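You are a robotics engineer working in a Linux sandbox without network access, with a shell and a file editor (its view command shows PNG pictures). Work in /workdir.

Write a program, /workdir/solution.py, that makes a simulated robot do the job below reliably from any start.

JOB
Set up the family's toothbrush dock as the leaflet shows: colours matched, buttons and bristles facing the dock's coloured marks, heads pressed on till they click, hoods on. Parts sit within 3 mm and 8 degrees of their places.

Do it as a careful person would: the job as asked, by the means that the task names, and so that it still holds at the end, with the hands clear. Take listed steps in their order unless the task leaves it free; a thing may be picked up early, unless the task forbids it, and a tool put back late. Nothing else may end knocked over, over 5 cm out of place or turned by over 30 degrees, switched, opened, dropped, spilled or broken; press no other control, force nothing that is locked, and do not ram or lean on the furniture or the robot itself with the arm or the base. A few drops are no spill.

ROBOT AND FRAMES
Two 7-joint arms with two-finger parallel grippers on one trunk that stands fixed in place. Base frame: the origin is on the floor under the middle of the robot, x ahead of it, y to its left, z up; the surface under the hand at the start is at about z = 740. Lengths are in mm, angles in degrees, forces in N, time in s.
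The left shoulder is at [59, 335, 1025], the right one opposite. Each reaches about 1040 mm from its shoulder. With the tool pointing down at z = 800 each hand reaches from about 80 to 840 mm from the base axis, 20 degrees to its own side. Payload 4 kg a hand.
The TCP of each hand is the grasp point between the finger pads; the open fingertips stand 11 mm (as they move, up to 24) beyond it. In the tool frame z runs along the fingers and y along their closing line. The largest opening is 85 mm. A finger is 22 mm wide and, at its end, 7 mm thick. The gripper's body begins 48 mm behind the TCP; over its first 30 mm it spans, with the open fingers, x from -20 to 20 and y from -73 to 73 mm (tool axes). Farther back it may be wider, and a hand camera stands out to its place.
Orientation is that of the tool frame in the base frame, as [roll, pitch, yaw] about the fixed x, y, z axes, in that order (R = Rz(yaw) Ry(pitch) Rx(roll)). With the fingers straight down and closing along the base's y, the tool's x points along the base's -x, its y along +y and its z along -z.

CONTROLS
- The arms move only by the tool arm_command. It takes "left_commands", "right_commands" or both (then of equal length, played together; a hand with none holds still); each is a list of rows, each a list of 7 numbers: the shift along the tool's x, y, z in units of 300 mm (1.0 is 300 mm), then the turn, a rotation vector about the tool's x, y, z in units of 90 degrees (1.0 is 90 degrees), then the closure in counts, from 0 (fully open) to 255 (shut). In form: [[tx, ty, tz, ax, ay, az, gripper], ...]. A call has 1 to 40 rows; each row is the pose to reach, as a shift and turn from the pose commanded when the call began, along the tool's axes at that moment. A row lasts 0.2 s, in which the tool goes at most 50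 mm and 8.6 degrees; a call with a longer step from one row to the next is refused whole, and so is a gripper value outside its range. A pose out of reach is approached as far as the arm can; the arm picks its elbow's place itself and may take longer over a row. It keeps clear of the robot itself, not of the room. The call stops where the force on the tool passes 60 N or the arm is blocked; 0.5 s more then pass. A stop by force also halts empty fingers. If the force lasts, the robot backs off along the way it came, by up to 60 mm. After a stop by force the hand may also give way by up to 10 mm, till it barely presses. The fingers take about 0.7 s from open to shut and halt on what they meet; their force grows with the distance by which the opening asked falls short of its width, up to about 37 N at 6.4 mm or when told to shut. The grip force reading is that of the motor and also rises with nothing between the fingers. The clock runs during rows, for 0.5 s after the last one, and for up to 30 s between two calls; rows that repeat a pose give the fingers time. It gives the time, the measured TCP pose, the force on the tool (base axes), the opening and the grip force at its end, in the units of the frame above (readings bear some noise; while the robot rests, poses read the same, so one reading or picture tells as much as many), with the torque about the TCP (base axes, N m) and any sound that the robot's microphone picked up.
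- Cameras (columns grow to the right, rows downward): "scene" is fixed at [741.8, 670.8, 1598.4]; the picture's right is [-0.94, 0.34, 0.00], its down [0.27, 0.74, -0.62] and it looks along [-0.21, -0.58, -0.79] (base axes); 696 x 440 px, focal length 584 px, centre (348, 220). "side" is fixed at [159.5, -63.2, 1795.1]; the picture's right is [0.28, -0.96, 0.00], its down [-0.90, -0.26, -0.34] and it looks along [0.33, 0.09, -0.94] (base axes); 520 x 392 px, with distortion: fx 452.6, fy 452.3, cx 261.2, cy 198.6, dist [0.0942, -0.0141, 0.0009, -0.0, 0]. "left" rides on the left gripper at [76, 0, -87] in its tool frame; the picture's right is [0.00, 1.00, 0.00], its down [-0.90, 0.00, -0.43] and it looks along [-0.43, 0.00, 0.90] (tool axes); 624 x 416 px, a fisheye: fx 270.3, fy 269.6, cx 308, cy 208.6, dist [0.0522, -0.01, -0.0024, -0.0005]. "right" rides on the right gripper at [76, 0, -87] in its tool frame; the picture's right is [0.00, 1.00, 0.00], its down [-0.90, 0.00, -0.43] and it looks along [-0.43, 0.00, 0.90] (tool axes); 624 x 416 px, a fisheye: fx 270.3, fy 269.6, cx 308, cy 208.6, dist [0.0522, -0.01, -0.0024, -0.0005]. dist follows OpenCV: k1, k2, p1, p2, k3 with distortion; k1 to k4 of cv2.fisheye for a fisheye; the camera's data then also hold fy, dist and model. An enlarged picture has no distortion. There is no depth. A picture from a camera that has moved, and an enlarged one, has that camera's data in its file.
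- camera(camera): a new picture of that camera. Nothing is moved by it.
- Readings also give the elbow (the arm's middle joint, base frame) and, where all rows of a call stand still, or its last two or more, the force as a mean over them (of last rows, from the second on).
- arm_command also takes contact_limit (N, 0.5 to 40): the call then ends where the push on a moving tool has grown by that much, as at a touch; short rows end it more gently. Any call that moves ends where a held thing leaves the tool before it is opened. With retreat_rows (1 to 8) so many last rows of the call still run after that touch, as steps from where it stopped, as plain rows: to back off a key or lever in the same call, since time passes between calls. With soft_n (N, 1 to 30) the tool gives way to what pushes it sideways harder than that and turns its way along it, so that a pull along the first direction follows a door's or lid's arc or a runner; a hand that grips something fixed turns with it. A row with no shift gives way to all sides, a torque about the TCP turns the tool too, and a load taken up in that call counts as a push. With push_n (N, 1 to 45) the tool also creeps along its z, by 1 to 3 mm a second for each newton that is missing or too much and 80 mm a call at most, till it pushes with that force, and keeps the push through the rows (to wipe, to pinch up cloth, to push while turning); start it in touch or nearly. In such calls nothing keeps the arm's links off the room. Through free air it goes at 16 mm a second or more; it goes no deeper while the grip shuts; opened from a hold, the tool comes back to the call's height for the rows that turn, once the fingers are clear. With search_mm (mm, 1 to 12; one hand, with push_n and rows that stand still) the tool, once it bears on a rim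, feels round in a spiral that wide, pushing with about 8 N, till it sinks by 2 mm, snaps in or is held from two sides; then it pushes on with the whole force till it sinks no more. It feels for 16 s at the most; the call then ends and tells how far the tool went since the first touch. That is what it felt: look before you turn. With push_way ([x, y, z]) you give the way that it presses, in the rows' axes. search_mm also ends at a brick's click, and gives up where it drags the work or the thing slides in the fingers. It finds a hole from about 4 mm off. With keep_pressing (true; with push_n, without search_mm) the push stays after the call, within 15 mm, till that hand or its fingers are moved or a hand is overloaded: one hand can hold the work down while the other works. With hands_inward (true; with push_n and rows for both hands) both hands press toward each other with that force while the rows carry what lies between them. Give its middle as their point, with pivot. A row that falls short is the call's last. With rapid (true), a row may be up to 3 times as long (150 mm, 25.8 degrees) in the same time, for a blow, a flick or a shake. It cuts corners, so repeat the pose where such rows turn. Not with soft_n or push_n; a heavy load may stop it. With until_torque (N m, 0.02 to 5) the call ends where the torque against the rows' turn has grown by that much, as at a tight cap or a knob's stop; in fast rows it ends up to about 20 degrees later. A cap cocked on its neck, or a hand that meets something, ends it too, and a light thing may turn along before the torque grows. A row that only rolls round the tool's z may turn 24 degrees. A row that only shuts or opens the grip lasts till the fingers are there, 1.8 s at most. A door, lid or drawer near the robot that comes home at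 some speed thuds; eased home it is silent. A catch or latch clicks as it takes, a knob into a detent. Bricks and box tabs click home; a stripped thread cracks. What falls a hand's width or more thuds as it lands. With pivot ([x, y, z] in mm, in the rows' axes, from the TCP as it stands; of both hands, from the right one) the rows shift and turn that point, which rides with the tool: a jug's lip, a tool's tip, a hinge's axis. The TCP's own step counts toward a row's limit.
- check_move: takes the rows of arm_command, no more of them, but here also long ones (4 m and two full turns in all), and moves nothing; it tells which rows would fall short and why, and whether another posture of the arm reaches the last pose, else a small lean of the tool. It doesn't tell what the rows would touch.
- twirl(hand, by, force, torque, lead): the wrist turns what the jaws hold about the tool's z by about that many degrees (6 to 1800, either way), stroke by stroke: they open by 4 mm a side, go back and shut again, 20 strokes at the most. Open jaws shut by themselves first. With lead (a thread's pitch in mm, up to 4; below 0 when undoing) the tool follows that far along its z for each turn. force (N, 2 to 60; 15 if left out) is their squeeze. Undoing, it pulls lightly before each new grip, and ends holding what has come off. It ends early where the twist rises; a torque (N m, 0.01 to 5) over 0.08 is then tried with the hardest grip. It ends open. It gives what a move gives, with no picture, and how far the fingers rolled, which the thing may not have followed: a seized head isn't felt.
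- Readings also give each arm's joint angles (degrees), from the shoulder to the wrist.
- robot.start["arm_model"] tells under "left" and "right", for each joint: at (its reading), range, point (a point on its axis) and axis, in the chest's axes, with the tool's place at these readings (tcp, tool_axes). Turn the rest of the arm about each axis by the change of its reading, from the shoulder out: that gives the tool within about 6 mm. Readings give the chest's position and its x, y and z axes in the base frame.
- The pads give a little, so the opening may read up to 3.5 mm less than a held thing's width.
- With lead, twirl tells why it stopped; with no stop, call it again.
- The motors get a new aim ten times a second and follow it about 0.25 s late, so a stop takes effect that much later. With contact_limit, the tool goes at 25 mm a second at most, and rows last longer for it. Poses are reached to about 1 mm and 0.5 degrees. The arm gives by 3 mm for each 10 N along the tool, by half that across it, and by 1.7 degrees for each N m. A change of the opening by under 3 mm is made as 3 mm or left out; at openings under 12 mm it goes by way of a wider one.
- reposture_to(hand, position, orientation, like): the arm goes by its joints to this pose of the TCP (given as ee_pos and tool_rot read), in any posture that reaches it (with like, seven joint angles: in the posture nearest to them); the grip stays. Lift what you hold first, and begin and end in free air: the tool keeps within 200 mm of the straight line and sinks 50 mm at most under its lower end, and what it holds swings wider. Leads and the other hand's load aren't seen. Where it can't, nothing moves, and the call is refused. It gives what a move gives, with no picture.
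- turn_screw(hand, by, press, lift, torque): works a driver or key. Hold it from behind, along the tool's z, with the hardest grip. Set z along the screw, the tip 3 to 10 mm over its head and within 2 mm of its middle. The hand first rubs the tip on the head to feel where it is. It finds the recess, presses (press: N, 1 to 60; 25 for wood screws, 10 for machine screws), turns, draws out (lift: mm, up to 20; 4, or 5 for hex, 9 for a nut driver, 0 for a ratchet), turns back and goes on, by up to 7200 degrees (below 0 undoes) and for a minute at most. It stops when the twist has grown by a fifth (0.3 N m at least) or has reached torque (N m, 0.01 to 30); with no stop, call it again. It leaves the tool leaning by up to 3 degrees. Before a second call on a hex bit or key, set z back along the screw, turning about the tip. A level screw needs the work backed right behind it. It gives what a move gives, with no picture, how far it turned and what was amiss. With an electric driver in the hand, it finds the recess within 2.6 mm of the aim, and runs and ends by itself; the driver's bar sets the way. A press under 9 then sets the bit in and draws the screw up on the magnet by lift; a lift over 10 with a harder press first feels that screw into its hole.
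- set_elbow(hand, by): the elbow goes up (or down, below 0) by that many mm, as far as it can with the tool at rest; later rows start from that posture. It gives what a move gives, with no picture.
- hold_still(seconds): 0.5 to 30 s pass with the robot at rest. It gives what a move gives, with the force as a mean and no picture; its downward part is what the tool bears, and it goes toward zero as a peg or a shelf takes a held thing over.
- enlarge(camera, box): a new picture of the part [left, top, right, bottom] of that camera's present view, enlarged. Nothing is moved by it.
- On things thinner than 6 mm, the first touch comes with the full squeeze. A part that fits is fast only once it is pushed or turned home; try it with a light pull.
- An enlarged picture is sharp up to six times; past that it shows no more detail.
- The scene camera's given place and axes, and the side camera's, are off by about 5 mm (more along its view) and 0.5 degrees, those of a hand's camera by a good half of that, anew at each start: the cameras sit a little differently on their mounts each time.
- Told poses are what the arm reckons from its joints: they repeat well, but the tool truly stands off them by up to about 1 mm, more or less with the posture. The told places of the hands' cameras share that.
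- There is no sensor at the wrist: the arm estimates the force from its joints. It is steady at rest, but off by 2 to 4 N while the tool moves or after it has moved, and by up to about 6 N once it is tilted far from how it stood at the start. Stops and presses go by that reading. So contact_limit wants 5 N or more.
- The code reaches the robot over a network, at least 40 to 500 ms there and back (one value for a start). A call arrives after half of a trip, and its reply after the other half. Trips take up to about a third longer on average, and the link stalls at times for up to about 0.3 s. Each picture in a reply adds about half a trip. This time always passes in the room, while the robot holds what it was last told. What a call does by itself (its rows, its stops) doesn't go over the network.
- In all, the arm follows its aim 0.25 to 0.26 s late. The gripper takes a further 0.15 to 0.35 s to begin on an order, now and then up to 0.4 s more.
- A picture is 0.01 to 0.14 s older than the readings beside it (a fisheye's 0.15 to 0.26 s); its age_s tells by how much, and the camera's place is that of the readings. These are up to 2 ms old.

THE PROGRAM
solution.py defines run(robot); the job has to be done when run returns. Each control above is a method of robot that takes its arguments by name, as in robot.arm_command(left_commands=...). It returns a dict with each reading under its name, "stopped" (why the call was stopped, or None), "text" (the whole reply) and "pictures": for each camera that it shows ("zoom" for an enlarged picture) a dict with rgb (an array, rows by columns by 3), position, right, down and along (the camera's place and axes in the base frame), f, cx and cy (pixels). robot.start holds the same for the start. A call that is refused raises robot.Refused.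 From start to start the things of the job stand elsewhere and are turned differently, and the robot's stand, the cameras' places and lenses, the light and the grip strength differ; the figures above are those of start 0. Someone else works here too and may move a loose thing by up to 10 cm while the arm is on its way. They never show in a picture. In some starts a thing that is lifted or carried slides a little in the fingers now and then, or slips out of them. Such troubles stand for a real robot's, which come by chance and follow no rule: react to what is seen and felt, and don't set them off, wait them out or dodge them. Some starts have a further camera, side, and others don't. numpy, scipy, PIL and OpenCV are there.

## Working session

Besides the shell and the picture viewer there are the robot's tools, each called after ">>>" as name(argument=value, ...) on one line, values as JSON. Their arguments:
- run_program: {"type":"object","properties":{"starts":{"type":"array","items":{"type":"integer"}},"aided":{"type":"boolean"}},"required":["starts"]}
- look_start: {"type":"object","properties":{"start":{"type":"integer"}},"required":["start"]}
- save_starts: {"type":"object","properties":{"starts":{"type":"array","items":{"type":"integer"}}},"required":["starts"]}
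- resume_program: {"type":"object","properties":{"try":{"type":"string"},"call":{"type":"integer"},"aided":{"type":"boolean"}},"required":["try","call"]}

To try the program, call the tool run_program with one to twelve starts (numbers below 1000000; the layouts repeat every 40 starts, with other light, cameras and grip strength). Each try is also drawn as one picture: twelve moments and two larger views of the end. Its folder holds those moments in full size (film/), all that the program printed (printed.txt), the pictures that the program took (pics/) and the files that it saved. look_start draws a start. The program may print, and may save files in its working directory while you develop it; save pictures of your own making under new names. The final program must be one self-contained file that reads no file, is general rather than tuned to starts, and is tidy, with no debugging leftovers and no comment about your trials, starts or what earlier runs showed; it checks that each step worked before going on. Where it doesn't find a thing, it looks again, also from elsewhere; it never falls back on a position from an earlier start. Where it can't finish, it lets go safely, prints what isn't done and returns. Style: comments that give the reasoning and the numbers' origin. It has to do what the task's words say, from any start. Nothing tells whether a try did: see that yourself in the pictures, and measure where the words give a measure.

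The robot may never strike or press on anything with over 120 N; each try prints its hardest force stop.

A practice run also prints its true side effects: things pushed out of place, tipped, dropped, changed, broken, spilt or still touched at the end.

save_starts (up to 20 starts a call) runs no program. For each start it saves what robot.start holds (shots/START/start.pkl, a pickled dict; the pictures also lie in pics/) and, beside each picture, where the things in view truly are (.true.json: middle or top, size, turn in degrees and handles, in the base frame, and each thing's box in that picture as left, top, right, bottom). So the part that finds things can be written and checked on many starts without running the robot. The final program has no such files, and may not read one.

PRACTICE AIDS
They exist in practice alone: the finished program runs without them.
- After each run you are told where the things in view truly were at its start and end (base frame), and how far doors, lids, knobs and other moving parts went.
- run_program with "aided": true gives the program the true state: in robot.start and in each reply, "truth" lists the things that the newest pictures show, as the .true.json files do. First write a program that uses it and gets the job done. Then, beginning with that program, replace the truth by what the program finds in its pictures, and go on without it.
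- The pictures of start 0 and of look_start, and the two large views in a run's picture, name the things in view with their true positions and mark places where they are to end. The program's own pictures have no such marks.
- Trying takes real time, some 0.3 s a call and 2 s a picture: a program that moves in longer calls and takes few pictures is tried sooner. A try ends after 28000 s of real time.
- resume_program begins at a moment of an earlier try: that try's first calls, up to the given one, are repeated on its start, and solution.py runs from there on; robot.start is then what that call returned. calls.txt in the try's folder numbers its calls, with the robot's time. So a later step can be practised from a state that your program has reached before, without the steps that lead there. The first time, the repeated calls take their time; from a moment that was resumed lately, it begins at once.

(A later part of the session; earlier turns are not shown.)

```bash
cd /workdir && cat dev/src/40_arm.py
```

```text
# ---------------------------------------------------------------------------------------------
# One arm with its gripper and camera
# ---------------------------------------------------------------------------------------------

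UPPER_ARM, FOREARM, WRIST_TO_TCP = 421.0, 314.6, 309.5  # from robot.start["arm_model"]
CAMERA = pose((76, 0, -87), spin([0, -25.45, 0]) @ spin([0, 0, 90]))  # in the tool frame
PARK = np.array([400.0, 480.0, 1030.0])  # the left hand's; the right one's is its mirror image


class Setback(Exception):
    """A step didn't work out; the job looks at things again and tries anew."""


def beyond(value, limit, scale):
    return (max(value - limit, 0) / scale) ** 2


def attitude(T):
    """The azimuth and tilt that tool_axes takes, for a tool that closes about level."""
    azimuth = np.degrees(np.arctan2(T[0, 1], -T[1, 1]))
    return azimuth, np.degrees(np.arctan2(T[:3, 2] @ spin([0, 0, azimuth])[:, 0], -T[2, 2]))


class Arm:
    def __init__(self, robot, side):
        self.robot, self.side, self.sign = robot, side, 1 if side == "left" else -1
        self.shoulder = np.array([60, 330 * self.sign, robot.start["chest position"][2]])
        self.park = pose(PARK * (1, self.sign, 1), tool_axes(0, 0))
        self.eye = Eye()
        self.lens = View(robot.start["pictures"][side], self.eye)
        # The told camera and the told tool differ by a slowly changing shift of about 1 mm. All
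        # poses here go by the camera, since it does the measuring.
        self.shift = np.zeros(3)
        self.read(robot.start)
        self.shift = (self.lens.told @ inverse(CAMERA))[:3, 3] - self.pose[:3, 3]
        self.commanded = self.reading
        self.asked_opening = self.opening
        self.load = self.held = None  # the thing in the fingers, and its pose in the tool frame
        self.shunned = []  # poses that proved out of reach or otherwise bad

    def read(self, reply):
        axes = Rotation.from_euler("xyz", reply[self.side + "_tool_rot"], degrees=True).as_matrix()
        self.reading = pose(reply[self.side + "_ee_pos"], axes)
        self.opening = reply[self.side + "_grip_width"]
        self.joints = np.array(reply[self.side + "_joint angles"])
        self.force = np.array(reply[self.side + "_wrist_force"])

    @property
    def pose(self):
        return shifted(self.reading, self.shift)

    @property
    def aim(self):
        """The pose last commanded, from which the next rows count."""
        return shifted(self.commanded, self.shift)

    def wrist(self, T):
        return T[:3, 3] - WRIST_TO_TCP * T[:3, 2] - self.shoulder

    def strain(self, T):
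        """0 for an easy pose, growing as joints near their ends, inf out of reach (elbow up)."""
        wrist = self.wrist(T)
        span = np.linalg.norm(wrist)
        other_arm = np.linspace(self.shoulder[:2], PARK[:2] * (1, self.sign), 4) * (1, -1)  # when parked
        room = min(np.linalg.norm(p[:2] - other_arm, axis=1).min() for p in (T[:3, 3], wrist + self.shoulder))
        if not 290 < span < 725 or room < 240 or wrist[0] < 60:
            return np.inf
        if any(np.abs(T[:3, 3] - S[:3, 3]).max() < 20 and gap(T, S)[1] < 12 for S in self.shunned):
            return np.inf
        out = wrist / span
        normal = unit(np.cross(UP, out))
        along = (UPPER_ARM ** 2 - FOREARM ** 2 + span ** 2) / (2 * span)
        elbow = along * out + np.sqrt(UPPER_ARM ** 2 - along ** 2) * np.cross(out, normal)
        forearm = (wrist - elbow) / FOREARM
        hinge = unit(np.cross(forearm, T[:3, 2]))
        rise, twist, bend, roll = np.degrees(np.arccos(np.clip(
            [elbow @ np.cross(normal, UP) / UPPER_ARM, hinge @ normal, forearm @ T[:3, 2], -hinge @ T[:3, 1]],
            -1, 1)))
        if bend > 114 or twist > 130 or roll > 168:  # the wrist's joints end at 117 and 175
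            return np.inf
        return (beyond(span, 640, 40) + beyond(380, span, 45) + beyond(bend, 98, 8) + beyond(35, bend, 12)
                + beyond(twist, 70, 25) + beyond(roll, 115, 25) + beyond(rise, 80, 12) + beyond(330, room, 60))

    def rows(self, poses, opening):
        closure = int(round(np.interp(opening, (0, 18.5, 52, 85), (255, 200, 100, 0))))  # as measured
        rows, turn = [], np.zeros(3)
        for T in poses:
            step = inverse(self.aim) @ T
            short = spin_vector(step[:3, :3])
            # Past a half turn the same rotation vector has to go on growing, not flip over.
            turn = min(short, short - 360 * unit(short), key=lambda v, last=turn: np.linalg.norm(v - last))
            rows.append([*(step[:3, 3] / 300).tolist(), *(turn / 90).tolist(), closure])
        return {self.side + "_commands": rows}

    def can_follow(self, path):
        keep = np.unique(np.linspace(0, len(path) - 1, 40).round().astype(int))
        try:
            reply = self.robot.check_move(**self.rows([path[i] for i in keep], self.asked_opening))
        except self.robot.Refused:
            return False
        return "fall short" not in reply["text"]

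    def move(self, path, step=45.0, rest=2, **options):
        """Goes through the poses. Returns the last reply, whose "stopped" tells of an early end."""
        poses = [self.aim]
        for T in path:
            start, (distance, angle) = poses[-1], gap(poses[-1], T)
            count = int(max(distance / step, angle / 6.5)) + 1
            poses += [between(start, T, (i + 1) / count) for i in range(count)]
        poses = poses[1:] + poses[-1:] * rest
        while poses:
            # Rotation vectors wrap at a half turn, so one call stays well short of that.
            count = len(list(itertools.takewhile(lambda T: gap(self.aim, T)[1] < 120, poses[:40])))
            part, poses = poses[:count], poses[count:]
            before = self.aim
            reply = self.robot.arm_command(**self.rows(part, self.asked_opening), **options)
            self.read(reply)
            distance, angle = gap(part[-1], self.pose)
            if options and distance > 1.2 and not reply["stopped"]:
                trust = 0.0  # the tool is held back by what it presses on, and the command stands
            elif reply["stopped"] or distance > 2.5 or angle > 1.5 or gap(before, part[-1])[0] > 150:
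                trust = 1.0
            else:
                trust = 0.35  # the tool lands some 0.3 mm off its aim, anew each time
            self.commanded = shifted(between(part[-1], self.pose, trust), -self.shift)
            if reply["stopped"] or (poses and (distance > 25 or angle > 8)):
                break
        return reply

    def go(self, path, step=45.0):
        """A move through free air, which has to arrive."""
        reply = self.move(path, step)
        if not reply["stopped"] and 3 < gap(self.pose, path[-1])[0] < 25:  # the arm may lag, or its aim have drifted
            reply = self.move(path[-1:], step)
        self.check_load()
        distance, angle = gap(self.pose, path[-1])
        if reply["stopped"] or distance > 4 or angle > 2.5:
            self.shunned.append(path[-1])
            raise Setback(f"the {self.side} hand didn't get where it was sent")

    def feel(self, path, limit=7.0, step=3.0):
        """A slow move that ends at a touch. The force reading wanders by 4 N, hence the limit."""
        reply = self.move(path, step=step, rest=1, contact_limit=limit)
        self.ease()
        return reply

    def press(self, force):
        """Pushes down, harder step by step, till there is a click. Returns whether there was one."""
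        start, unloaded = self.pose, self.force[2]
        for _ in range(14):
            missing = force - (self.force[2] - unloaded)
            drift = self.pose[:3, 3] - start[:3, 3]
            if missing < 0 or drift[2] < -16:  # nothing has further than that to go
                break
            # The arm pushes with up to 3.3 N for each mm. It yields sideways too, which is steered out.
            step = -drift * (1, 1, 0) - np.clip(missing / 3.3, 2, 6) * UP
            reply = self.move([shifted(self.aim, step)], step=4, rest=1, contact_limit=28)
            if reply["stopped"] or reply.get("heard"):
                break
        self.ease()
        return bool(reply.get("heard"))

    def ease(self):
        """Takes the push off, so that the tool doesn't lunge when it comes free."""
        if gap(self.pose, self.aim)[0] > 1.2:
            self.move([self.pose], step=12)

    def grip(self, opening):
        self.asked_opening = float(np.clip(opening, 0, 85))
        self.move([], rest=4)

    def raise_elbow(self):
        """The elbow drifts aside from move to move, and then the wrist's joints run out sooner."""
        if abs(self.joints[2]) > 25:
            with contextlib.suppress(self.robot.Refused):
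                self.read(self.robot.set_elbow(hand=self.side, by=200))
                self.commanded = self.reading

    def reposture(self):
        """Brings the elbow up and bends the wrist the usual way, with the tool ending where it is."""
        angles = Rotation.from_matrix(self.reading[:3, :3]).as_euler("xyz", degrees=True)
        self.read(self.robot.reposture_to(hand=self.side, position=self.reading[:3, 3].tolist(),
                                          orientation=angles.tolist(), like=[0, 5, 0, 90, 0, 60, 0]))
        self.commanded = self.reading

    def check_load(self):
        """The fingers are asked to shut further than their load lets them, so a loss shows."""
        if self.load and self.opening < self.load.gripped_at - 2.5:
            thing, self.load = self.load, None
            thing.lose(self.pose @ self.held)
            raise Setback(f"the {thing} slipped out of the fingers")

    def view_of(self, picture):
        tool = told_pose(picture) @ inverse(CAMERA)
        self.shift += 0.4 * (tool[:3, 3] - self.pose[:3, 3])
        return View(picture, self.eye, [(finger_shape(self.opening) + HAND_BODY[:1], tool)])

    def look(self):
        return self.view_of(self.robot.camera(camera=self.side)["pictures"][self.side])

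    def zoom(self, points, border):
        """An enlarged picture that shows the points with `border` mm round them."""
        camera = self.pose @ CAMERA @ self.eye.mount
        pixels = self.lens.pixels(np.reshape(points, (-1, 3)), camera)
        nearest = np.linalg.norm(np.reshape(points, (-1, 3)) - camera[:3, 3], axis=1).min()
        size = np.array(self.lens.rgb.shape[1::-1])
        half = np.clip(np.ptp(pixels, axis=0).max() / 2 + border * self.lens.focal[0] / nearest, 40, 170)
        middle = np.clip((pixels.min(axis=0) + pixels.max(axis=0)) / 2, half, size - half)
        box = [int(v) for v in (*(middle - half), *(middle + half))]
        return self.view_of(self.robot.enlarge(camera=self.side, box=box)["pictures"]["zoom"])
```

```bash
cd /workdir && cat dev/src/50_plan.py
```

```text
# ---------------------------------------------------------------------------------------------
# The things, the room they make up, and planning in it
# ---------------------------------------------------------------------------------------------

# grip_z:   height of the grip on the part; the pads reach at most `grip_depth` lower. That keeps
#           them off a handle's button and, with a ring, off the table.
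# faces:    (azimuth of the hand, y of the grip's middle, width) for a part that isn't round.
# width:    of a round part. squeeze: how far the asked opening falls short of the width.
# period:   the turn about its axis after which it fits the same; 0 if any turn does.
# twist:    how far it may be seen turned from its seat. Later steps turn a handle by up to 4 degrees.
# seat:     its foot when in place, from the socket's middle at table height.
# entry:    how far above its seat it first meets what takes it.
# binds:    from this height above its seat on it is well in, and may grip what takes it.
# rests:    the ways other than upright in which it can lie, as the direction that is then down.
# patch:    length and width of the patch of paint that it shows when it lies.
Kind = collections.namedtuple(
    "Kind", "name height grip_z grip_depth faces width squeeze period twist seat entry binds rests patch")
BEAKERS = Kind("beaker", 80, 75, 13, None, 55.5, 4, 0, 0, (0, 0, 22), 12, 6, ((1, 0, -0.054),), (65, 50))
HANDLES = Kind("handle", 169, 117, 11, None, 26.5, 9, 360, 3, (0, 0, 9), 25, 18, ((1, 0, 0),), (124, 26))
RINGS = Kind("collar ring", 8, 6, 4.3, None, 17.2, 5, 0, 0, (0, 0, 148.8), 29, 5.5, ((1, 0, 0),), (15, 12))
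HEADS = Kind("head", 74, 63, 9, ((90, 0.3, 12), (270, 0.3, 12), (0, -4.7, 15.2), (180, -4.7, 15.2)),
             None, 9, 360, 4, (0, 0, 158), 20, 15,
             ((0, 1, 0.07), (0, -1, -0.1), (1, -0.15, 0.015), (-1, -0.15, 0.015)), (74, 10))
HOODS = Kind("hood", 28, 17, 10, ((90, 0, 17.5), (270, 0, 17.5), (0, 0, 20.5), (180, 0, 20.5)),
             None, 4.5, 180, 5, (0, -4.8, 207), 25, 18, ((1, 0, 0), (0, 1, 0), (0, 0, 1)), (24, 19))
STEPS = (BEAKERS, HANDLES, RINGS, HEADS, HOODS)
TILTS = (-38, -30, -15, 0, 10, 20, 30, 38, 46, 54, 62)  # beyond these the hand's body meets the table
AZIMUTHS = np.arange(0, 360, 15.0)


def shape_of(kind, colour):
    if kind in (HANDLES, RINGS):
        return (handle_shape if kind is HANDLES else ring_shape)(colour)
    return {BEAKERS: BEAKER, HEADS: HEAD, HOODS: HOOD}[kind]


def on_brush(kind):
    """Where a part of this kind sits, in the frame of its brush's handle."""
    return pose(np.subtract(kind.seat, HANDLES.seat))


def surface(shape, spacing):
    """Points all over a shape, about `spacing` apart."""
    points = np.vstack([piece.surface(spacing) for piece in solids(shape)])
    return points[np.unique((points / (0.6 * spacing)).round(), axis=0, return_index=True)[1]]


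@functools.lru_cache(None)
def hand_points(opening):
    fingers = finger_shape(opening)
    corners = [piece.corners for piece in fingers]
    return np.vstack([*corners, surface(fingers[:4], 4), surface(fingers[4:], 7), surface(HAND_BODY, 11)])


class Body:
    """Something that stands in the room. When it is lost, its pose is where it was last seen."""

    def __init__(self, name, shape, T):
        self.name, self.shape, self.pose, self.lost, self.reliefs = name, shape, T, False, {}
        self.paint = shape[0].paint
        self.corners = np.vstack([piece.corners for piece in shape])

    def __str__(self):
        return self.name

    def points(self):
        return surface(self.shape, 6)

    def relief(self, margin):
        """The cells that it covers when grown by `margin`, and the height of its top there."""
        key = margin, self.pose.tobytes()
        if key not in self.reliefs:
            corners = apply(self.pose, self.corners)[:, :2]
            cells = np.nonzero(((GRID > corners.min(0) - 2 * margin) & (GRID < corners.max(0) + 2 * margin)).all(-1))
            sky = self.pose[:3, 3] + 1e5 * UP
            floor = np.column_stack([GRID[cells], np.full(len(cells[0]), TABLE_Z)])
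            back = inverse(self.pose)
            share = np.min([piece.entry(apply(back, sky), apply(back, floor), margin)
                            for piece in solids(self.shape)], axis=0)
            self.reliefs[key] = cells, sky[2] + share * (TABLE_Z - sky[2])
        return self.reliefs[key]

    def whereabouts(self, margin):
        """Like `relief`, for a thing that may have been moved by 100 mm."""
        half_x, half_y, height = self.corners.max(axis=0)
        foot = TABLE_Z if self.lost else self.pose[2, 3]
        place = upright(self.pose[:3, 3], yaw_of(self.pose))
        return footprint(place, half_x + 100 + margin, half_y + 100 + margin), foot + height + margin

    def bears(self, other):
        """Whether that thing stands over this one's footprint."""
        return (np.abs(apply(inverse(self.pose), other.pose[:3, 3])[:2]) < self.corners[:, :2].max(0)).all()


class Part(Body):
    def __init__(self, kind, colour, T):
        super().__init__(f"{colour} {kind.name}" if colour else kind.name, shape_of(kind, colour), T)
        self.kind, self.colour = kind, colour
        self.socket = None  # its x on the dock once it is in place
        self.checked = False  # it has been seen to sit there
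        self.doubts = 0  # looks in a row that didn't confirm that
        self.needs_press = False
        self.yaw_known = kind is not HANDLES
        self.gripped_at = None
        self.laid_at = []  # where it has been set down on its way

    def untried(self, plan):
        """Whether the plan sets it down in a new way. An old one has shown that it leads no further."""
        return all(distance > 30 or angle > 25 for distance, angle in (gap(plan.goal, T) for T in self.laid_at))

    def lose(self, last_seen):
        self.lost, self.socket, self.pose = True, None, last_seen
        self.yaw_known = self.kind is not HANDLES

    @property
    def middle(self):
        return apply(self.pose, self.kind.height / 2 * UP)

    @property
    def standing(self):
        return lean_of(self.pose) < 30

    @property
    def lying(self):
        return 30 <= lean_of(self.pose) < 150

    @property
    def heading(self):
        return bearing_of(self.pose[:, 2 if self.lying else 0])

    def rested(self, axes, place):
        """Its pose when it is turned like that and rests with its middle over `place`."""
        middle = axes[:, 2] * self.kind.height / 2
        return pose(place - (*middle[:2], (self.corners @ axes[2]).min()), axes)

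    def faces(self):
        faces = self.kind.faces or [(azimuth, 0, self.kind.width) for azimuth in AZIMUTHS]
        if self.lying:  # the fingers close level and across its length
            _, middle, width = faces[0 if abs(self.pose[2, 0]) < 0.7 else 2]
            return [(0, middle, width), (180, middle, width)]
        return faces

    def grip_point(self, face):
        """Where it is gripped, in its own frame. Upside down, that is as far from its other end."""
        z = self.kind.grip_z if lean_of(self.pose) < 150 else self.kind.height - self.kind.grip_z
        return np.array([0, face[1], z])

    def grasp(self, face, tilt):
        """The tool pose that takes the part by this face."""
        point = apply(self.pose, self.grip_point(face))
        # The grip's point lies `depth` over the pads' lowest corner and as far within them as can be.
        depth = min(self.kind.grip_depth, point[2] - apply(self.pose, self.corners)[:, 2].min() - 1.7)
        sine, cosine = np.sin(np.radians(abs(tilt))), np.cos(np.radians(tilt))
        from_side = min(11, 0.5 * depth / max(sine, 1e-6))
        from_tip = (depth - from_side * sine) / cosine
        on_pad = np.sign(tilt) * (from_side - 11), 0, fingertip_z(face[2]) - from_tip
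        axes = tool_axes(self.heading + face[0], tilt)
        return pose(point - axes @ on_pad, axes)


def cells_of(points):
    cells = ((points[..., :2] - GRID[0, 0]) / CELL).round().astype(int)
    return tuple(np.clip(cells, 0, np.array(GRID.shape[:2]) - 1).T)


def clearances(ground, T, points):
    world = apply(T, points)
    return world[:, 2] - ground[cells_of(world)]


def lift(ground, T, points):
    """How far a thing at T has to rise for its points to clear the ground."""
    return -clearances(ground, T, points).min()


def upright_tilt(held):
    """The tilt of the tool at which a part that it holds like that stands upright."""
    return np.degrees(np.arctan2(held[0, 2], -held[2, 2]))


def usable(tilt):
    return TILTS[0] - 4 < tilt < TILTS[-1] + 4


class Plan(collections.namedtuple("Plan", "cost arm part face tilt opening held goal")):
    """A way to take a part: `held` is its pose in the tool frame, `goal` the pose that it is brought to."""

    @property
    def tool(self):
        return self.part.grasp(self.face, self.tilt)


def cheapest_first(plans):
    return sorted((plan for plan in plans if plan.cost < np.inf), key=lambda plan: plan.cost)


class Room:
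    """Heights over the table's cells. Nothing overhangs, so from a free pose the way up is free."""

    def __init__(self):
        self.bodies = []
        self.table = np.ones(GRID.shape[:2], bool)
        self.walls = ~self.table
        self.uncharted = 270.0  # till the table has been surveyed, the leaflet's height counts all over

    def set_table(self, table):
        """Walls may stand close round the table, except on the robot's side."""
        self.table, self.uncharted = table, 0.0
        self.walls = ~ndimage.binary_dilation(table, iterations=int(45 / CELL))
        self.walls &= (GRID[..., 0] > 500) | (np.abs(GRID[..., 1]) > 600)

    def ground(self, margin, without=(), floor=0.8):
        chart = np.where(self.walls, 3000.0, TABLE_Z + floor + self.uncharted)
        lost = [body for body in self.bodies if body.lost]
        for body in self.bodies:
            if body not in without:
                adrift = body.lost or any(other.bears(body) for other in lost if not isinstance(other, Part))
                cells, top = body.whereabouts(margin) if adrift else body.relief(margin)
                chart[cells] = np.maximum(chart[cells], top)
        return chart

    def route(self, arm, start, end, points, margin=22, without=(), low=False):
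        """Up, across and down. The wrist swings about the shoulder, so it stays within reach, and
        the hand turns the way that its last joint allows. A `low` route climbs only near its end."""
        ground = self.ground(margin, without, floor=min(margin, 12))
        ends = []
        for T in start, end:
            wrist, (azimuth, tilt) = arm.wrist(T), attitude(T)
            ends.append([bearing_of(wrist), np.hypot(*wrist[:2]), wrap(azimuth - bearing_of(wrist)), tilt, T[2, 3]])
        if gap(start, arm.pose)[0] < 5:
            ends[0][2] = wrap(ends[0][2] + arm.sign * arm.joints[6]) - arm.sign * arm.joints[6]
        change = np.abs(np.subtract(*ends))
        count = int(max(gap(start, end)[0] / 20, change[0] / 2.5, change[2:4].max() / 5)) + 2

        def swing(bow):
            """The poses, drawn in towards the shoulder by `bow` midway, and the height that each needs."""
            poses = []
            for inward, (bearing, radius, roll, tilt, z) in zip(bow * np.sin(np.linspace(0, np.pi, count)),
                                                                np.linspace(*ends, count)):
                axes, radius = tool_axes(bearing + roll, tilt), max(radius - inward, min(radius, 330))
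                place = arm.shoulder + radius * spin([0, 0, bearing])[:, 0] + WRIST_TO_TCP * axes[:, 2]
                poses.append(pose((*place[:2], min(z, start[2, 3]) if low else z), axes))
            return poses, np.array([T[2, 3] + max(lift(ground, T, points), 0) for T in poses])

        path, need = swing(0)
        if need.max() > max(start[2, 3], end[2, 3]) + 80:  # a way in front of the leaflet is better than one over it
            path, need = min((path, need), swing(3 * count), swing(6 * count), key=lambda way: way[1].mean())
        leaving = np.logical_and.accumulate(need > 1300)[:-1].sum()  # a start too near a wall has to be left
        need[:leaving] = start[2, 3]
        need[-1] = max(need[-1], end[2, 3])
        if need.max() > 1300:
            arm.shunned.append(end)
            raise Setback("no way round the walls")
        apart = np.abs(np.subtract.outer(np.arange(count), np.arange(count)))
        heights = (need - 20 * np.maximum(apart - 1, 0)).max(axis=1)  # an even ramp over each obstacle
        path = [shifted(T, (z - T[2, 3]) * UP) for T, z in zip(path, heights)]
        # Rows may be twice as long as these samples. A repeated pose keeps a corner from being cut.
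        return path[:1] + path[:-1:2] + path[-1:] * 2 + [end]

    def pose_costs(self, without):
        """A function that prices a tool pose by the arm's strain and the hand's clearance."""
        grounds = [(self.ground(margin, without), price) for margin, price in ((12, 1), (6, 4), (2.5, np.inf))]
        memo = {}

        def cost(arm, T, opening, rise):
            key = arm.side, round(opening), T.round(2).tobytes()
            if key not in memo:
                total = 0.5 * (arm.strain(T) + arm.strain(shifted(T, rise * UP)))
                for ground, price in grounds:
                    if total == np.inf or lift(ground, T, hand_points(round(opening))) <= 0:
                        break
                    total += price
                memo[key] = total
            return memo[key]

        return cost

    def picks(self, arms, part, cost=None):
        """Every way to take the part, as plans without a goal."""
        cost, found = cost or self.pose_costs([part]), []
        for arm, face, tilt in itertools.product(arms, part.faces(), TILTS):
            tool = part.grasp(face, tilt)
            # A tilt of 20 lets the camera look nearly down on the part and still see its foot.
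            liking = ((tilt - (10 if part.kind is RINGS else 20)) / 25) ** 2 + (face[1] < -1)
            total, opening = min((cost(arm, tool, face[2] + spare, 70) + price, face[2] + spare)
                                 for spare, price in ((16, 0), (9, 1.5)))
            found.append(Plan(total + liking, arm, part, face, tilt, opening, inverse(tool) @ part.pose, None))
        return cheapest_first(found)

    @staticmethod
    def plans(picks, goal, period, cost):
        """The ways to go on from these picks to `goal`, turned by any multiple of `period`."""
        goals = turned(goal, np.arange(0, 360, period or 15.0))
        return cheapest_first(
            pick._replace(goal=T, cost=pick.cost + cost(pick.arm, T @ inverse(pick.held), pick.face[2] + 9,
                                                        pick.part.kind.entry + 25))
            for pick in picks for T in goals)

    def elbow_room(self, without):
        """How far each cell is from the next thing and from the table's edge, up to 90 mm."""
        free = self.table & (self.ground(2.5, without) < TABLE_Z + 2)
        return np.minimum(ndimage.distance_transform_edt(free) * CELL, 90)

    def free_spots(self, part, wishes=tuple(itertools.product((470, 600), (-200, 0, 200)))):
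        """Places on the table with room all round, near the wished ones (those that both hands reach)."""
        room = self.elbow_room([part])
        return [T[:3, 3] for wish in wishes
                for T in peaks((room > 30) * (room + 200 - 0.2 * np.linalg.norm(GRID - wish, axis=-1)), 1, 0, 0)]

    def layings(self, picks, spots, leans=(0,)):
        """The ways to go on from these picks to a spot on the table, with the part at one of the leans."""
        found = []
        for part in {pick.part for pick in picks}:
            cost, ground = self.pose_costs([part]), self.ground(12, [part])
            for pick, lean in itertools.product((pick for pick in picks if pick.part is part), leans):
                tilt = wrap(upright_tilt(pick.held) + lean)
                for spot, azimuth in itertools.product(spots, AZIMUTHS) if usable(tilt) else ():
                    goal = part.rested(tool_axes(azimuth, tilt) @ pick.held[:3, :3], spot)
                    # A small part that was turned over may leave the pads lower than itself; it is
                    # then let go that far above the table.
                    tool = goal @ inverse(pick.held)
                    drop = max(TABLE_Z + 1 - apply(tool, hand_points(round(pick.face[2]))[:32])[:, 2].min(), 0)
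                    if drop < 13 and lift(ground, shifted(goal, UP), part.corners) <= 0:
                        price = pick.cost + drop / 5 + cost(pick.arm, shifted(tool, drop * UP), pick.face[2] + 9, 50)
                        found.append(pick._replace(cost=price, goal=shifted(goal, drop * UP)))
        return cheapest_first(found)

    def relays(self, arms, part, leans, onward):
        """Ways to set the part down at one of the leans so that a second grip can go on with it.
        `onward` gives the ways that go on from a list of picks."""
        stand_in, first = copy.copy(part), {}
        for plan in self.layings(self.picks(arms, part)[:40], self.free_spots(part), leans):
            stand_in.pose = plan.goal
            turn = round(stand_in.heading / 30) if part.kind.period or stand_in.lying else 0
            first.setdefault((*stand_in.middle[:2].round(), turn), plan)
        there, found = self.pose_costs([part]), []
        for plan in list(first.values())[:48]:
            stand_in.pose = plan.goal
            ways_on = onward(self.picks(arms, stand_in, there))
            found += [plan._replace(cost=plan.cost + then.cost) for then in ways_on[:1]]
        return cheapest_first(found)

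    def rightings(self, arms, part):
        """Yields the ways to stand a fallen part up, then the ways to lay it so that it can be."""
        yield self.layings(self.picks(arms, part), self.free_spots(part, [part.middle[:2]]) + self.free_spots(part))
        yield self.relays(arms, part, (-90, 90), lambda picks: [p for p in picks if usable(upright_tilt(p.held))])

    def pinches(self, arms, points, without):
        """Ways to get the pads round some of these points, as (price, arm, pose, width), the best first."""
        cost, ground, found = self.pose_costs(without), self.ground(2.5, without, floor=1.5), []
        points = points[points[:, 2] > points[:, 2].max() - 70]  # the fingers are no longer than that
        middle = points.mean(axis=0)
        along = (points - middle) @ np.linalg.svd(points - middle, full_matrices=False)[2][0]
        for out in np.unique(np.linspace(along.min(), along.max(), 7)[1:-1] * (np.ptp(along) > 50)):
            spot = points[np.abs(along - out) < 15].mean(axis=0)
            local = [(points - spot) @ spin([0, 0, azimuth]) for azimuth in AZIMUTHS]
            spans = np.array([np.percentile(p[np.abs(p[:, 0]) < 11, 1], (0, 100)) for p in local])
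            widths = np.ptp(spans, axis=1)
            # Where the width is least, the pads lie flat on the part and it won't be squeezed out.
            square = widths < np.minimum(np.minimum(np.roll(widths, 1), np.roll(widths, -1)) + 0.5, 75)
            for i, tilt, aside in itertools.product(np.nonzero(square)[0], TILTS, (-7, 0, 7)):
                axes, opening = tool_axes(AZIMUTHS[i], tilt), widths[i] + 9
                T = pose(spot - axes @ (aside, -spans[i].mean(), fingertip_z(widths[i]) - 8), axes)
                T = shifted(T, max(lift(ground, T, hand_points(round(opening))) + 0.1, 0) * UP)
                x, _, z = apply(inverse(T), spot)
                short = z - fingertip_z(widths[i])
                if short < 2 and abs(x) < 9:
                    price = abs(out) / 12 + abs(x) / 5 + beyond(short, -4, 3) + (tilt / 40) ** 2
                    found += [(price + cost(arm, T, opening, 50), arm, T, widths[i]) for arm in arms]
        return sorted((way for way in found if way[0] < np.inf), key=lambda way: way[0])

    def vantages(self, arm, points, cameras, attitudes=None):
        """Free tool poses whose camera shows the points, as (price, pose), the best first.
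        `cameras` are (price, place) pairs."""
        ground, hand = self.ground(22, floor=22), hand_points(85)
        found, now = [], attitude(arm.pose)[0]
        for azimuth, tilt in attitudes or itertools.product(AZIMUTHS, (0, 15, 30, 45)):
            axes = tool_axes(azimuth, tilt)
            for price, camera in cameras:
                T = pose(camera - axes @ CAMERA[:3, 3], axes)
                seen = apply(inverse(T @ CAMERA), points)
                across, down = (seen[:, :2] / np.maximum(seen[:, 2:], 1)).T
                # The open fingers reach up to 0.2 below the picture's middle, the palm to 0.55.
                lowest = np.where(np.abs(across) < 0.17, 0.42, 0.17)
                if np.abs(across).max() < 0.7 and down.min() > -0.7 and (down < lowest).all():
                    found.append((price + arm.strain(T) + abs(wrap(azimuth - now)) / 120, T))
        found.sort(key=lambda entry: entry[0])
        return ((cost, T) for cost, T in found if cost < np.inf and lift(ground, T, hand) <= 0)
```

```bash
cd /workdir && sed -n 1,450p dev/src/60_job.py
```

```text
# ---------------------------------------------------------------------------------------------
# Getting about and knowing where things are
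# ---------------------------------------------------------------------------------------------

# (x, y, z, tilt) of the left hand for the survey; together with the right's they cover the table.
SURVEY_POSES = ((450, 390, 1060, 10), (420, 110, 1060, 10), (640, 110, 1090, 28), (640, 390, 1090, 28))
ON_TABLE = (3, 3, 0.6, 0.1, 0.1, 8)  # the spread of a standing thing's pose
FALLEN = (3, 3, 1, 5, 2, 5)  # and of a lying one's, with x along it
IN_SOCKET = (1.2, 1.2, 0.8, 0.6, 0.6, 3)  # and of a brush's in the dock
SEEN = 0.55  # the least support at which a fit counts as having found its thing


class Workplace:
    def __init__(self, robot):
        self.robot = robot
        self.arms = [Arm(robot, "right"), Arm(robot, "left")]
        self.room = Room()
        self.parts = []
        self.dock = self.rack = self.leaflet = None
        self.colours = {}  # socket x: colour

    # ----- moving ------------------------------------------------------------------------------

    @staticmethod
    def bulk(arm):
        """Points all over the hand and its load, in the tool frame."""
        points = hand_points(round(max(arm.opening, arm.asked_opening)))
        return np.vstack([points, apply(arm.held, arm.load.points)]) if arm.load else points

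    def route(self, arm, *stops, margin=22, without=()):
        """A load is carried low, so that it wouldn't fall far."""
        return [T for start, end in zip([arm.aim, *stops], stops) for T in self.room.route(
            arm, start, end, self.bulk(arm), margin, [arm.load, *without], low=bool(arm.load))]

    def park(self, arm):
        if gap(arm.pose, arm.park)[0] > 10:
            arm.go(self.route(arm, arm.park))
            arm.raise_elbow()

    def make_way(self, arm):
        self.park(next(other for other in self.arms if other is not arm))

    def travel(self, arm, *stops, **options):
        self.make_way(arm)
        path = self.route(arm, *stops, **options)
        distance, angle = gap(arm.pose, path[-1])
        if (distance > 70 or angle > 15) and not arm.can_follow(path):
            arm.raise_elbow()
            path = self.route(arm, stops[-1], **options)
            if not arm.can_follow(path):
                arm.shunned.append(stops[-1])
                raise Setback(f"the {arm.side} hand can't get there")
        # A load goes at 90 mm a second. Faster than some 150, a handle that came down would topple.
        arm.go(path, step=18 if arm.load else 45)

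    def mend_wrist(self, arm):
        """A wrist that passes through straight may come out bent the other way, and then its last
        joint ends just where the hand is needed most. The way back swings wide, so it is taken high up."""
        for azimuth, tilt in itertools.product((0, 60, -60), (30, 55)):
            if arm.joints[5] < 0 and not arm.load:
                with contextlib.suppress(Setback, self.robot.Refused):
                    self.travel(arm, pose((530, 330 * arm.sign, 1160), tool_axes(azimuth, tilt)))
                    arm.reposture()

    def look_from(self, arms, points, cameras, attitudes=None):
        """Brings the camera that can do it best to one of the (price, place) pairs."""
        for _ in range(4):
            # The arm that is at work already is preferred.
            found = [(cost + (gap(arm.pose, arm.park)[0] < 10), T, arm) for arm in arms
                     for cost, T in itertools.islice(self.room.vantages(arm, points, cameras, attitudes), 1)]
            if not found:
                break
            _, T, arm = min(found, key=lambda entry: entry[0])
            arm.asked_opening = 85
            with contextlib.suppress(Setback):
                self.travel(arm, T)
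                return arm
        raise Setback("no place to look from")

    def circle_round(self, place, height):
        """Brings a camera to three sides of a place in turn, and yields its arm each time."""
        for side in 180, 60, -60:
            wish = place + spin([0, 0, side]) @ (110, 0, height)
            cameras = [(np.linalg.norm(step) / 30, wish + step)
                       for step in grid_of((-100, -50, 0, 50), (-60, 0, 60), (0, 50, 100, 150))]
            with contextlib.suppress(Setback):
                yield self.look_from(self.arms, circle(35, place, 4), cameras)

    def blockers(self, T, without):
        return [(body.shape, body.pose) for body in self.room.bodies
                if body not in without and not body.lost and gap(body.pose, T)[0] < 260]

    # ----- the first look round ----------------------------------------------------------------

    def survey(self):
        views = []
        for arm in self.arms:
            mine, arm.asked_opening = [], 85
            for x, y, z, tilt in SURVEY_POSES:
                with contextlib.suppress(Setback):
                    self.travel(arm, pose((x, y * arm.sign, z), tool_axes(0, tilt)))
                mine.append(arm.look())
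            # Most of what lies ahead of the robot is bare table.
            middle = np.array(grid_of(range(380, 700, 10), range(-400, 400, 10), [TABLE_Z]))
            arm.eye.table_tint = np.median(np.vstack([
                tint_of(sample(view.smooth(1), at)[sample(view.open_pixels(), at) > 0.99])
                for view, at in ((view, view.pixels(middle)) for view in mine)]), axis=0)
            views += mine
        return views

    def calibrate(self, arm, doubt):
        """Finds how the camera really sits, and where the dock is, which is known within `doubt`."""
        middle = apply(self.dock.pose, [(-50, 0, 34), (50, 0, 34)])
        cameras = [(np.linalg.norm(step) / 120, middle.mean(axis=0) + step) for step in
                   grid_of(range(-300, 101, 50), range(-250, 251, 50), (290, 340))]
        views = []
        for azimuths, tilts in (((-90, -75, -60), (0, 15)), ((-15, 0, 15), (40, 50)),
                                ((60, 75, 90), (0, 15)), ((135, 150, -135, -150), (-10, 0, 10))):
            attitudes = list(itertools.product(arm.sign * np.array(azimuths), tilts))
            with contextlib.suppress(Setback):
                self.look_from([arm], middle, cameras, attitudes)
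                views.append(arm.zoom(apply(self.dock.pose, [(-165, 0, 34), (165, 0, 34)]), 15))
        found = solve_mount(self.dock.pose, doubt, views)
        if found is None:
            raise Setback("the dock isn't where the survey put it")
        self.dock.pose, arm.eye.mount = upright((*found[0][:2, 3], TABLE_Z), yaw_of(found[0])), found[1]
        return views

    def read_marks(self, views):
        """Gives each socket the colour of the dot before it."""
        tints = []
        for x in SOCKETS_X:
            dot = apply(self.dock.pose, circle(3, (x, -28, 34), 8))
            tints.append(np.median([tint_of(sample(view.smooth(1), at)) - view.eye.table_tint for view in views
                                    for at in view.pixels(dot) if view.covers(at)], axis=0))
        order = min(itertools.permutations(COLOURS),
                    key=lambda names: np.linalg.norm(np.array(tints) - [TINTS[n] for n in names], axis=1).sum())
        self.colours = dict(zip(SOCKETS_X, order))

    def take_stock(self):
        views = self.survey()
        survey = Survey(views)
        found = survey.slab("white", 34, 165, 40), survey.slab("wood", 16, 100, 23), survey.leaflet()
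        if any(T is None for T in found):
            raise Setback("the dock, the rack of heads or the leaflet isn't in sight")
        self.dock, self.rack, self.leaflet = map(Body, ("dock", "rack", "leaflet"), (DOCK, RACK, LEAFLET), found)
        self.room.set_table(survey.table())
        self.list_parts(survey)
        # The nearer arm sees the dock from more sides; the other can then do with a single view.
        arms = sorted(self.arms, key=lambda arm: np.linalg.norm(arm.shoulder - self.dock.pose[:3, 3]))
        self.read_marks([view for arm, doubt in zip(arms, (8, 1)) for view in self.calibrate(arm, doubt)])
        # Now that the cameras are known, the same pictures tell more exactly where things are.
        self.list_parts(Survey(views))
        self.shift(self.rack, search(RACK, turned(self.rack.pose, (-2, 0, 2)), views, 8))
        for part in self.parts:
            if not part.lost and part.kind is not HEADS:
                guesses = turned(part.pose, np.arange(0, 90, 15) if part.kind is HOODS else [0])
                part.pose = search(part.shape, guesses, views, 18 if part.kind is HANDLES else 6)

    def list_parts(self, survey):
        free = self.room.table & ~footprint(self.dock.pose, 168, 43) & ~footprint(self.rack.pose, 103, 26)
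        free &= ~footprint(self.leaflet.pose @ pose((0, 100, 0)), 216, 105)
        self.parts = [Part(HEADS, None, self.rack.pose @ pose((x, 0, 16))) for x in PEGS_X]

        def add(kind, colours, places):
            for colour, T in itertools.zip_longest(colours, places):
                self.parts.append(Part(kind, colour, upright((550, 0, TABLE_Z)) if T is None else T))
                self.parts[-1].lost = T is None
                free[near(self.parts[-1].pose, 20)] &= T is None

        for kind in HANDLES, RINGS:
            for names in ("teal",), ("yellow",), ("red", "pink"):
                found = survey.posts(names[0], len(names), free) if kind is HANDLES \
                    else survey.spots(names[0], 6, 9, len(names), free)
                add(kind, names, sorted(found, key=lambda T: survey.lightness(T, 40 if kind is HANDLES else 6)))
        add(HOODS, [None] * 4, survey.spots("purple", 16, 11, 4, free))
        add(BEAKERS, [None], survey.cups(1, free))
        self.room.bodies = [self.dock, self.leaflet, self.rack, *self.parts]

    def shift(self, holder, T):
        """Gives the dock or the rack a new pose, and takes along what stands on it."""
        for part in self.parts:
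            if not part.lost and holder.bears(part) and all(arm.load is not part for arm in self.arms):
                part.pose = T @ inverse(holder.pose) @ part.pose
        holder.pose, holder.lost = T, False

    # ----- a close look ------------------------------------------------------------------------

    @staticmethod
    def fit_at_rest(part, guess, views, blockers):
        stand_in = copy.copy(part)
        stand_in.pose = guess
        if stand_in.lying:
            return fit(part.shape, guess, views, FALLEN, blockers, frame=upright(stand_in.middle, stand_in.heading))
        return fit(part.shape, guess, views, ON_TABLE, blockers)

    def measure(self, part, views, reach):
        """Fits a loose part to the views and stores its pose. Returns how far it was off."""
        kind, blockers = part.kind, self.blockers(part.pose, [part, self.rack])
        turns = [0]
        if reach > 5 and part.lying:
            turns = np.arange(-12, 13, 3)
        elif reach > 5 and kind.faces:
            turns = np.arange(0, 180, 10) if kind is HOODS else (-20, -10, 0, 10, 20, 160, 170, 180, 190, 200)
        guesses = [search(part.shape, turned(part.pose, turns, part.middle), views[-1:], reach, blockers)]
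        if reach > 5 and kind is HOODS and not part.lying:
            guesses = turned(guesses[0], (0, 90))  # its sides differ by 3 mm only
        result = likeliest(self.fit_at_rest(part, guess, views, blockers) for guess in guesses)
        if result.support < SEEN:
            part.lose(part.pose)
            raise Setback(f"the {part} isn't where it was")
        was = part.pose
        part.pose = upright(result.pose[:3, 3], yaw_of(result.pose if kind.faces else was)) \
            if part.standing else result.pose
        # Which end of a hood is open shows surely only when it stands on one of them.
        if reach > 5 and kind is HOODS and not part.lying \
                and looks_hollow(views[-1], upright(part.middle, part.heading)) == part.standing:
            part.pose = turned(part.pose, [180], part.middle, part.pose[:3, 0])[0]
        return gap(part.pose, was)

    def look_aslant(self, points, side):
        """Brings a camera to look down at the points at about 45 degrees, from that bearing if it can."""
        cameras = [((turn / 30) ** 2 + abs(out - 150) / 60, points[-1] + spin([0, 0, side + turn]) @ (out, 0, up))
                   for turn, out, up in grid_of((-50, -25, 0, 25, 50), (110, 150, 190), (150, 200))]
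        return self.look_from(self.arms, points, cameras)

    def read_button(self, handle):
        """Looks at the handle from one side after another till its panel is seen about face on."""
        side = yaw_of(handle.pose) - 90 if handle.yaw_known else 180.0
        aimed = handle.yaw_known
        for _ in range(7):
            view = self.look_aslant(on_axis(handle.pose, 60, 169), side).zoom(on_axis(handle.pose, 0, 169), 25)
            self.measure(handle, [view], 16)
            blockers = self.blockers(handle.pose, [handle])
            turn = panel_yaw(handle.colour, handle.pose, view, blockers)
            if turn is not None:
                result = fit(handle.shape + PANEL, turned(handle.pose, [turn])[0], [view], ON_TABLE, blockers)
                handle.pose = upright(result.pose[:3, 3], yaw_of(result.pose))
            askew = abs(wrap(bearing_of(view.pose[:3, 3] - handle.pose[:3, 3]) - yaw_of(handle.pose) + 90))
            # Where no camera gets round far enough to see the panel, the yaw that it was aimed by stands.
            if (aimed and askew > 45) if turn is None else askew < (65 if aimed else 30):
                handle.yaw_known = True
                return
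            aimed = turn is not None
            side = yaw_of(handle.pose) - 90 if aimed else side + 110
        raise Setback(f"the button of the {handle} wasn't seen")

    # ----- finding what has been moved or has fallen -------------------------------------------

    def review(self, views):
        """Notes as lost all that the wide views should show and don't."""
        for body in self.dock, self.rack, *self.parts:
            if body.lost or body.paint not in TINTS or getattr(body, "socket", None) is not None:
                continue
            points = apply(body.pose, body.points[::len(body.points) // 150 + 1])
            blockers = self.blockers(body.pose, [body]) + [(LEAFLET, self.leaflet.pose)]
            shares = [view.paint_at(body.paint, points, blockers) for view in views]
            shares = [share for share in shares if share is not None]
            if shares and max(shares) < 0.25:
                if isinstance(body, Part):
                    body.lose(body.pose)
                body.lost = True

    def find(self, body):
        """Looks round where the thing was last seen, and failing that over the whole table."""
        for everywhere in False, True:
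            views = self.survey() if everywhere else [
                arm.look() for arm in self.circle_round(np.array([*body.pose[:2, 3], TABLE_Z]), 300)]
            if not views:
                continue
            if not isinstance(body, Part):
                if self.find_holder(body, views):
                    return
                continue
            self.review(views)
            if self.rack.lost or self.dock.lost:
                return
            # The dock is as white as a head, and the beaker has no paint to go by.
            holders = {HEADS: [self.rack], BEAKERS: []}.get(body.kind, [self.dock, self.rack])
            known = [(other.shape, other.pose) for other in self.room.bodies if not other.lost and other not in holders]
            lumps = []
            for odds, place in self.suspects(body, [view.screened(known) for view in views], holders):
                reach = body.kind.height / 2
                close = [arm.zoom(circle(reach, place, 8), 35) for arm in self.circle_round(place, 220)]
                if self.identify(body, place, close):
                    return
                if odds > 0.4 and body.paint in TINTS and len(close) > 1:
                    lumps.append(carve([view.screened(known) for view in close], body.paint, place, reach + 25))
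            # Its paint is there but its outline doesn't fit, so it leans on something.
            for lump in lumps:
                if len(lump) > 40:
                    return self.fetch(body, lump)
        raise Setback(f"the {body} is nowhere to be seen")

    def find_holder(self, holder, views):
        half_x, half_y, height = holder.corners.max(axis=0)
        found = Survey(views).slab(holder.paint, height, half_x, half_y)
        if found is None:
            return False
        found = upright(found[:3, 3], yaw_of(holder.pose) + wrap(yaw_of(found) - yaw_of(holder.pose), 180))
        found = search(holder.shape, turned(found, (-2, 0, 2)), views, 8)
        found = fit(holder.shape, found, views, ON_TABLE, reach=4).pose
        self.shift(holder, upright((*found[:2, 3], TABLE_Z), yaw_of(found)))
        return True

    def suspects(self, part, views, holders):
        """Where the views show something like the part, on the table or the holders, as (odds, place)."""
        floor = np.full(GRID.shape[:2], TABLE_Z)
        for holder in holders:
            half_x, half_y, height = holder.corners.max(axis=0)
            floor[footprint(holder.pose, half_x, half_y)] += height
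        survey = Survey(views, floor)
        length, width = part.kind.patch
        free = ndimage.binary_erosion(self.room.table, iterations=6)  # the table's edge is known to 15 mm
        for x, colour in self.colours.items():  # the dock's marks have the parts' paints
            if colour == part.paint or {colour, part.paint} == {"pink", "red"}:
                free &= ~footprint(self.dock.pose @ pose((x, -33, 0)), 17, 14)
        found = [(min(area / (0.4 * width ** 2), (1.5 * length * width / area) ** 2, 1), middle)
                 for middle, area in survey.patches(part.paint, min(width / 2, 10), free)]
        if part.kind is BEAKERS:
            found += [(1, T[:2, 3]) for T in survey.cups(2, free)]
        # Most things come to rest within a hand's width or two of where they fell.
        found = [(size * np.exp(-np.linalg.norm(middle - part.pose[:2, 3]) / 400),
                  np.array([*middle, floor[cells_of(middle)]])) for size, middle in found if size > 0.25]
        return sorted(found, key=lambda entry: -entry[0])[:4]

    def identify(self, part, place, views):
        """Tries the part at that place in each way that it can rest. Returns whether one fits the views."""
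        kind, blockers, results = part.kind, self.blockers(upright(place), [part]), []
        for down in (0, 0, -1), *kind.rests:
            axes = Rotation.align_vectors([-UP], [down])[0].as_matrix()
            stand_in = copy.copy(part)
            stand_in.pose = part.rested(axes, place)
            turns = np.arange(0, 360, 10) if stand_in.lying or kind.faces else [0]
            reach = 16 + kind.height / 8
            stand_in.pose = search(part.shape, turned(stand_in.pose, turns, stand_in.middle), views, reach, blockers)
            for guess in turned(stand_in.pose, (0, 180) if len(turns) > 1 else [0], stand_in.middle):
                guesses = turned(guess, np.arange(-6, 7, 2) if len(turns) > 1 else [0], stand_in.middle)
                results.append(self.fit_at_rest(part, search(part.shape, guesses, views, 6, blockers), views, blockers))
        ground = self.room.ground(0, [body for body in self.room.bodies if body.lost], floor=0)
        for result in sorted(results, key=lambda result: -result.evidence):
            if kind is BEAKERS:  # it is faint against the table, but nothing else has its wide round rim
                seen = result.support > 0.4
            else:  # straight edges of other things can feign an outline, so the paint has to be there too
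                shares = [view.paint_at(part.paint, apply(result.pose, part.points), blockers) for view in views]
                seen = result.support > SEEN and np.mean([share for share in shares if share is not None] or 0) > 0.4
            if seen and np.mean(clearances(ground, result.pose, part.points) < -3) < 0.1:
                part.pose, part.lost = result.pose, False
                return True
        return False

    def fetch(self, part, points):
        """Pinches a part that can't be taken the usual way, wherever it allows, and lays it in the open."""
        without = [part] + [body for body in self.room.bodies if body.lost]
        middle, cost = points.mean(axis=0), self.room.pose_costs(without)
        if part.lost:
            axes = Rotation.align_vectors([np.linalg.svd(points - middle, full_matrices=False)[2][0]], [UP])[0]
            part.pose = pose(middle, axes.as_matrix()) @ pose(-part.kind.height / 2 * UP)
        spots = self.room.free_spots(part, [middle[:2], (500, middle[1])]) + self.room.free_spots(part)
        for _, arm, T, width in self.room.pinches(self.arms, points, without)[:15]:
            ends = [shifted(T, (spot - middle) * (1, 1, 0)) for spot in spots if np.hypot(*(spot - middle)[:2]) > 25]
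            end = min(ends, key=lambda E, arm=arm, T=T: cost(arm, E, 85, 40) + gap(E, T)[0] / 150, default=T)
            self.make_way(arm)
            if arm.can_follow(self.room.route(arm, arm.aim, T, hand_points(85), without=without)[::2] + [T, end]):
                break
        else:
            raise Setback(f"the {part} is out of the fingers' reach")
        arm.asked_opening = width + 9
        self.travel(arm, shifted(T, 45 * UP), margin=8, without=without)
        arm.feel([T], step=5)
        arm.grip(0)
        if not 2 < arm.opening < width + 4:
            arm.shunned.append(T)
            arm.grip(width + 9)
            arm.move([shifted(T, 45 * UP)], step=10)
            part.lose(part.pose)
            raise Setback(f"the fingers didn't close well on the {part}")
        arm.load, arm.held, part.gripped_at = part, inverse(arm.pose) @ part.pose, arm.opening
        self.travel(arm, shifted(end, 20 * UP), margin=9, without=without)
        self.lower(arm, without)
        part.lose(part.pose)

    def lower(self, arm, without):
        """Goes down till the load or the fingers are on the table, and lets go."""
        room = -lift(self.room.ground(0, without, floor=1.5), arm.aim, hand_points(round(arm.opening)))
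        arm.feel([shifted(arm.aim, -room * UP)])
        self.let_go(arm, arm.pose @ arm.held)

    def let_go(self, arm, T):
        part, arm.load = arm.load, None
        part.pose, part.lost = T, False
        arm.grip(part.gripped_at + 10)
        rise = lift(self.room.ground(6), arm.aim, hand_points(round(arm.opening / 2)))
        arm.move([shifted(arm.aim, np.clip(rise, 25, 70) * UP)], step=12)


# ---------------------------------------------------------------------------------------------
# The job
# ---------------------------------------------------------------------------------------------

# Where to aim, in the hand's level axes, at one try after another. The camera is least sure of the
# way that the hand points, so that is varied first.
AIMS = ((0, 0), (0, 0), (1.2, 0), (-1.2, 0), (0, 1.2), (0, -1.2))
# The spreads of a load's pose: as gripped, drawn down by its weight, and thrown about.
FIRM, DRAWN_DOWN, SWUNG = (1, 0.8, 0.3, 0.4, 0.7, 1), (0.6, 0.8, 6, 0.4, 0.7, 1), (8, 1.5, 10, 3, 12, 4)
CLICK_FORCE = 46.0  # N; push fits take up to 45, and the arm stops by itself at 60


class Job(Workplace):
    def __init__(self, robot):
        super().__init__(robot)
        self.setbacks = collections.Counter()  # by their wording, and by (kind, socket)
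        self.turns = collections.Counter()  # by part; each one loosens the limit by a degree
        self.looked_over = False  # the last look at everything has begun

    # ----- taking ------------------------------------------------------------------------------

    def peek(self, arm, T, points, side):
        """A pose near T, turned like it, in which the fingers and their load don't hide the points."""
        screens = [(finger_shape(max(arm.opening, arm.asked_opening)) + HAND_BODY[:1], np.eye(4))]
        if arm.load:
            screens.append((arm.load.shape, arm.held))
        ground, frame, found = self.room.ground(10, [arm.load]), spin([0, 0, attitude(T)[0]]), []
        for back, aside, up in grid_of(range(-15, 91, 15), (0, 20), (0, 20)):
            P = shifted(T, frame @ (-back, side * aside, up))
            P = shifted(P, max(lift(ground, P, self.bulk(arm)), 0) * UP)
            local = apply(inverse(P), points)
            hidden = np.any([piece.entry(apply(inverse(S), CAMERA[:3, 3]), apply(inverse(S), local), 2.5) < 1
                             for shape, S in screens for piece in solids(shape)], axis=0)
            price = 10 * hidden.mean() + gap(P, T)[0] / 60 + 0.3 * arm.strain(P) - abs(side) * aside / 30
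            found.append((price, P))
        return min(found, key=lambda entry: entry[0])[1]

    def take(self, plan):
        """Picks the part up. Returns False, with nothing touched, if it stands other than planned."""
        arm, part = plan.arm, plan.part
        shown = part.points[np.abs(part.points[:, 2] - part.grip_point(plan.face)[2]) < 53]
        arm.asked_opening = plan.opening
        self.travel(arm, self.peek(arm, shifted(plan.tool, 45 * UP), apply(part.pose, shown), 0))
        views = [arm.zoom(apply(part.pose, shown), 16)]
        shift, turn = self.measure(part, views, 14)
        if part.kind is HANDLES and shift > 3:
            part.yaw_known = False
        if shift > 5 or turn > 7 or (part.standing and not part.yaw_known):
            return False
        for _ in range(3):
            self.reach_for(plan)
            self.measure(part, views + [arm.zoom(apply(part.pose, shown), 8)], 4)
            if gap(arm.pose, plan.tool)[0] < 1.6:
                break
```

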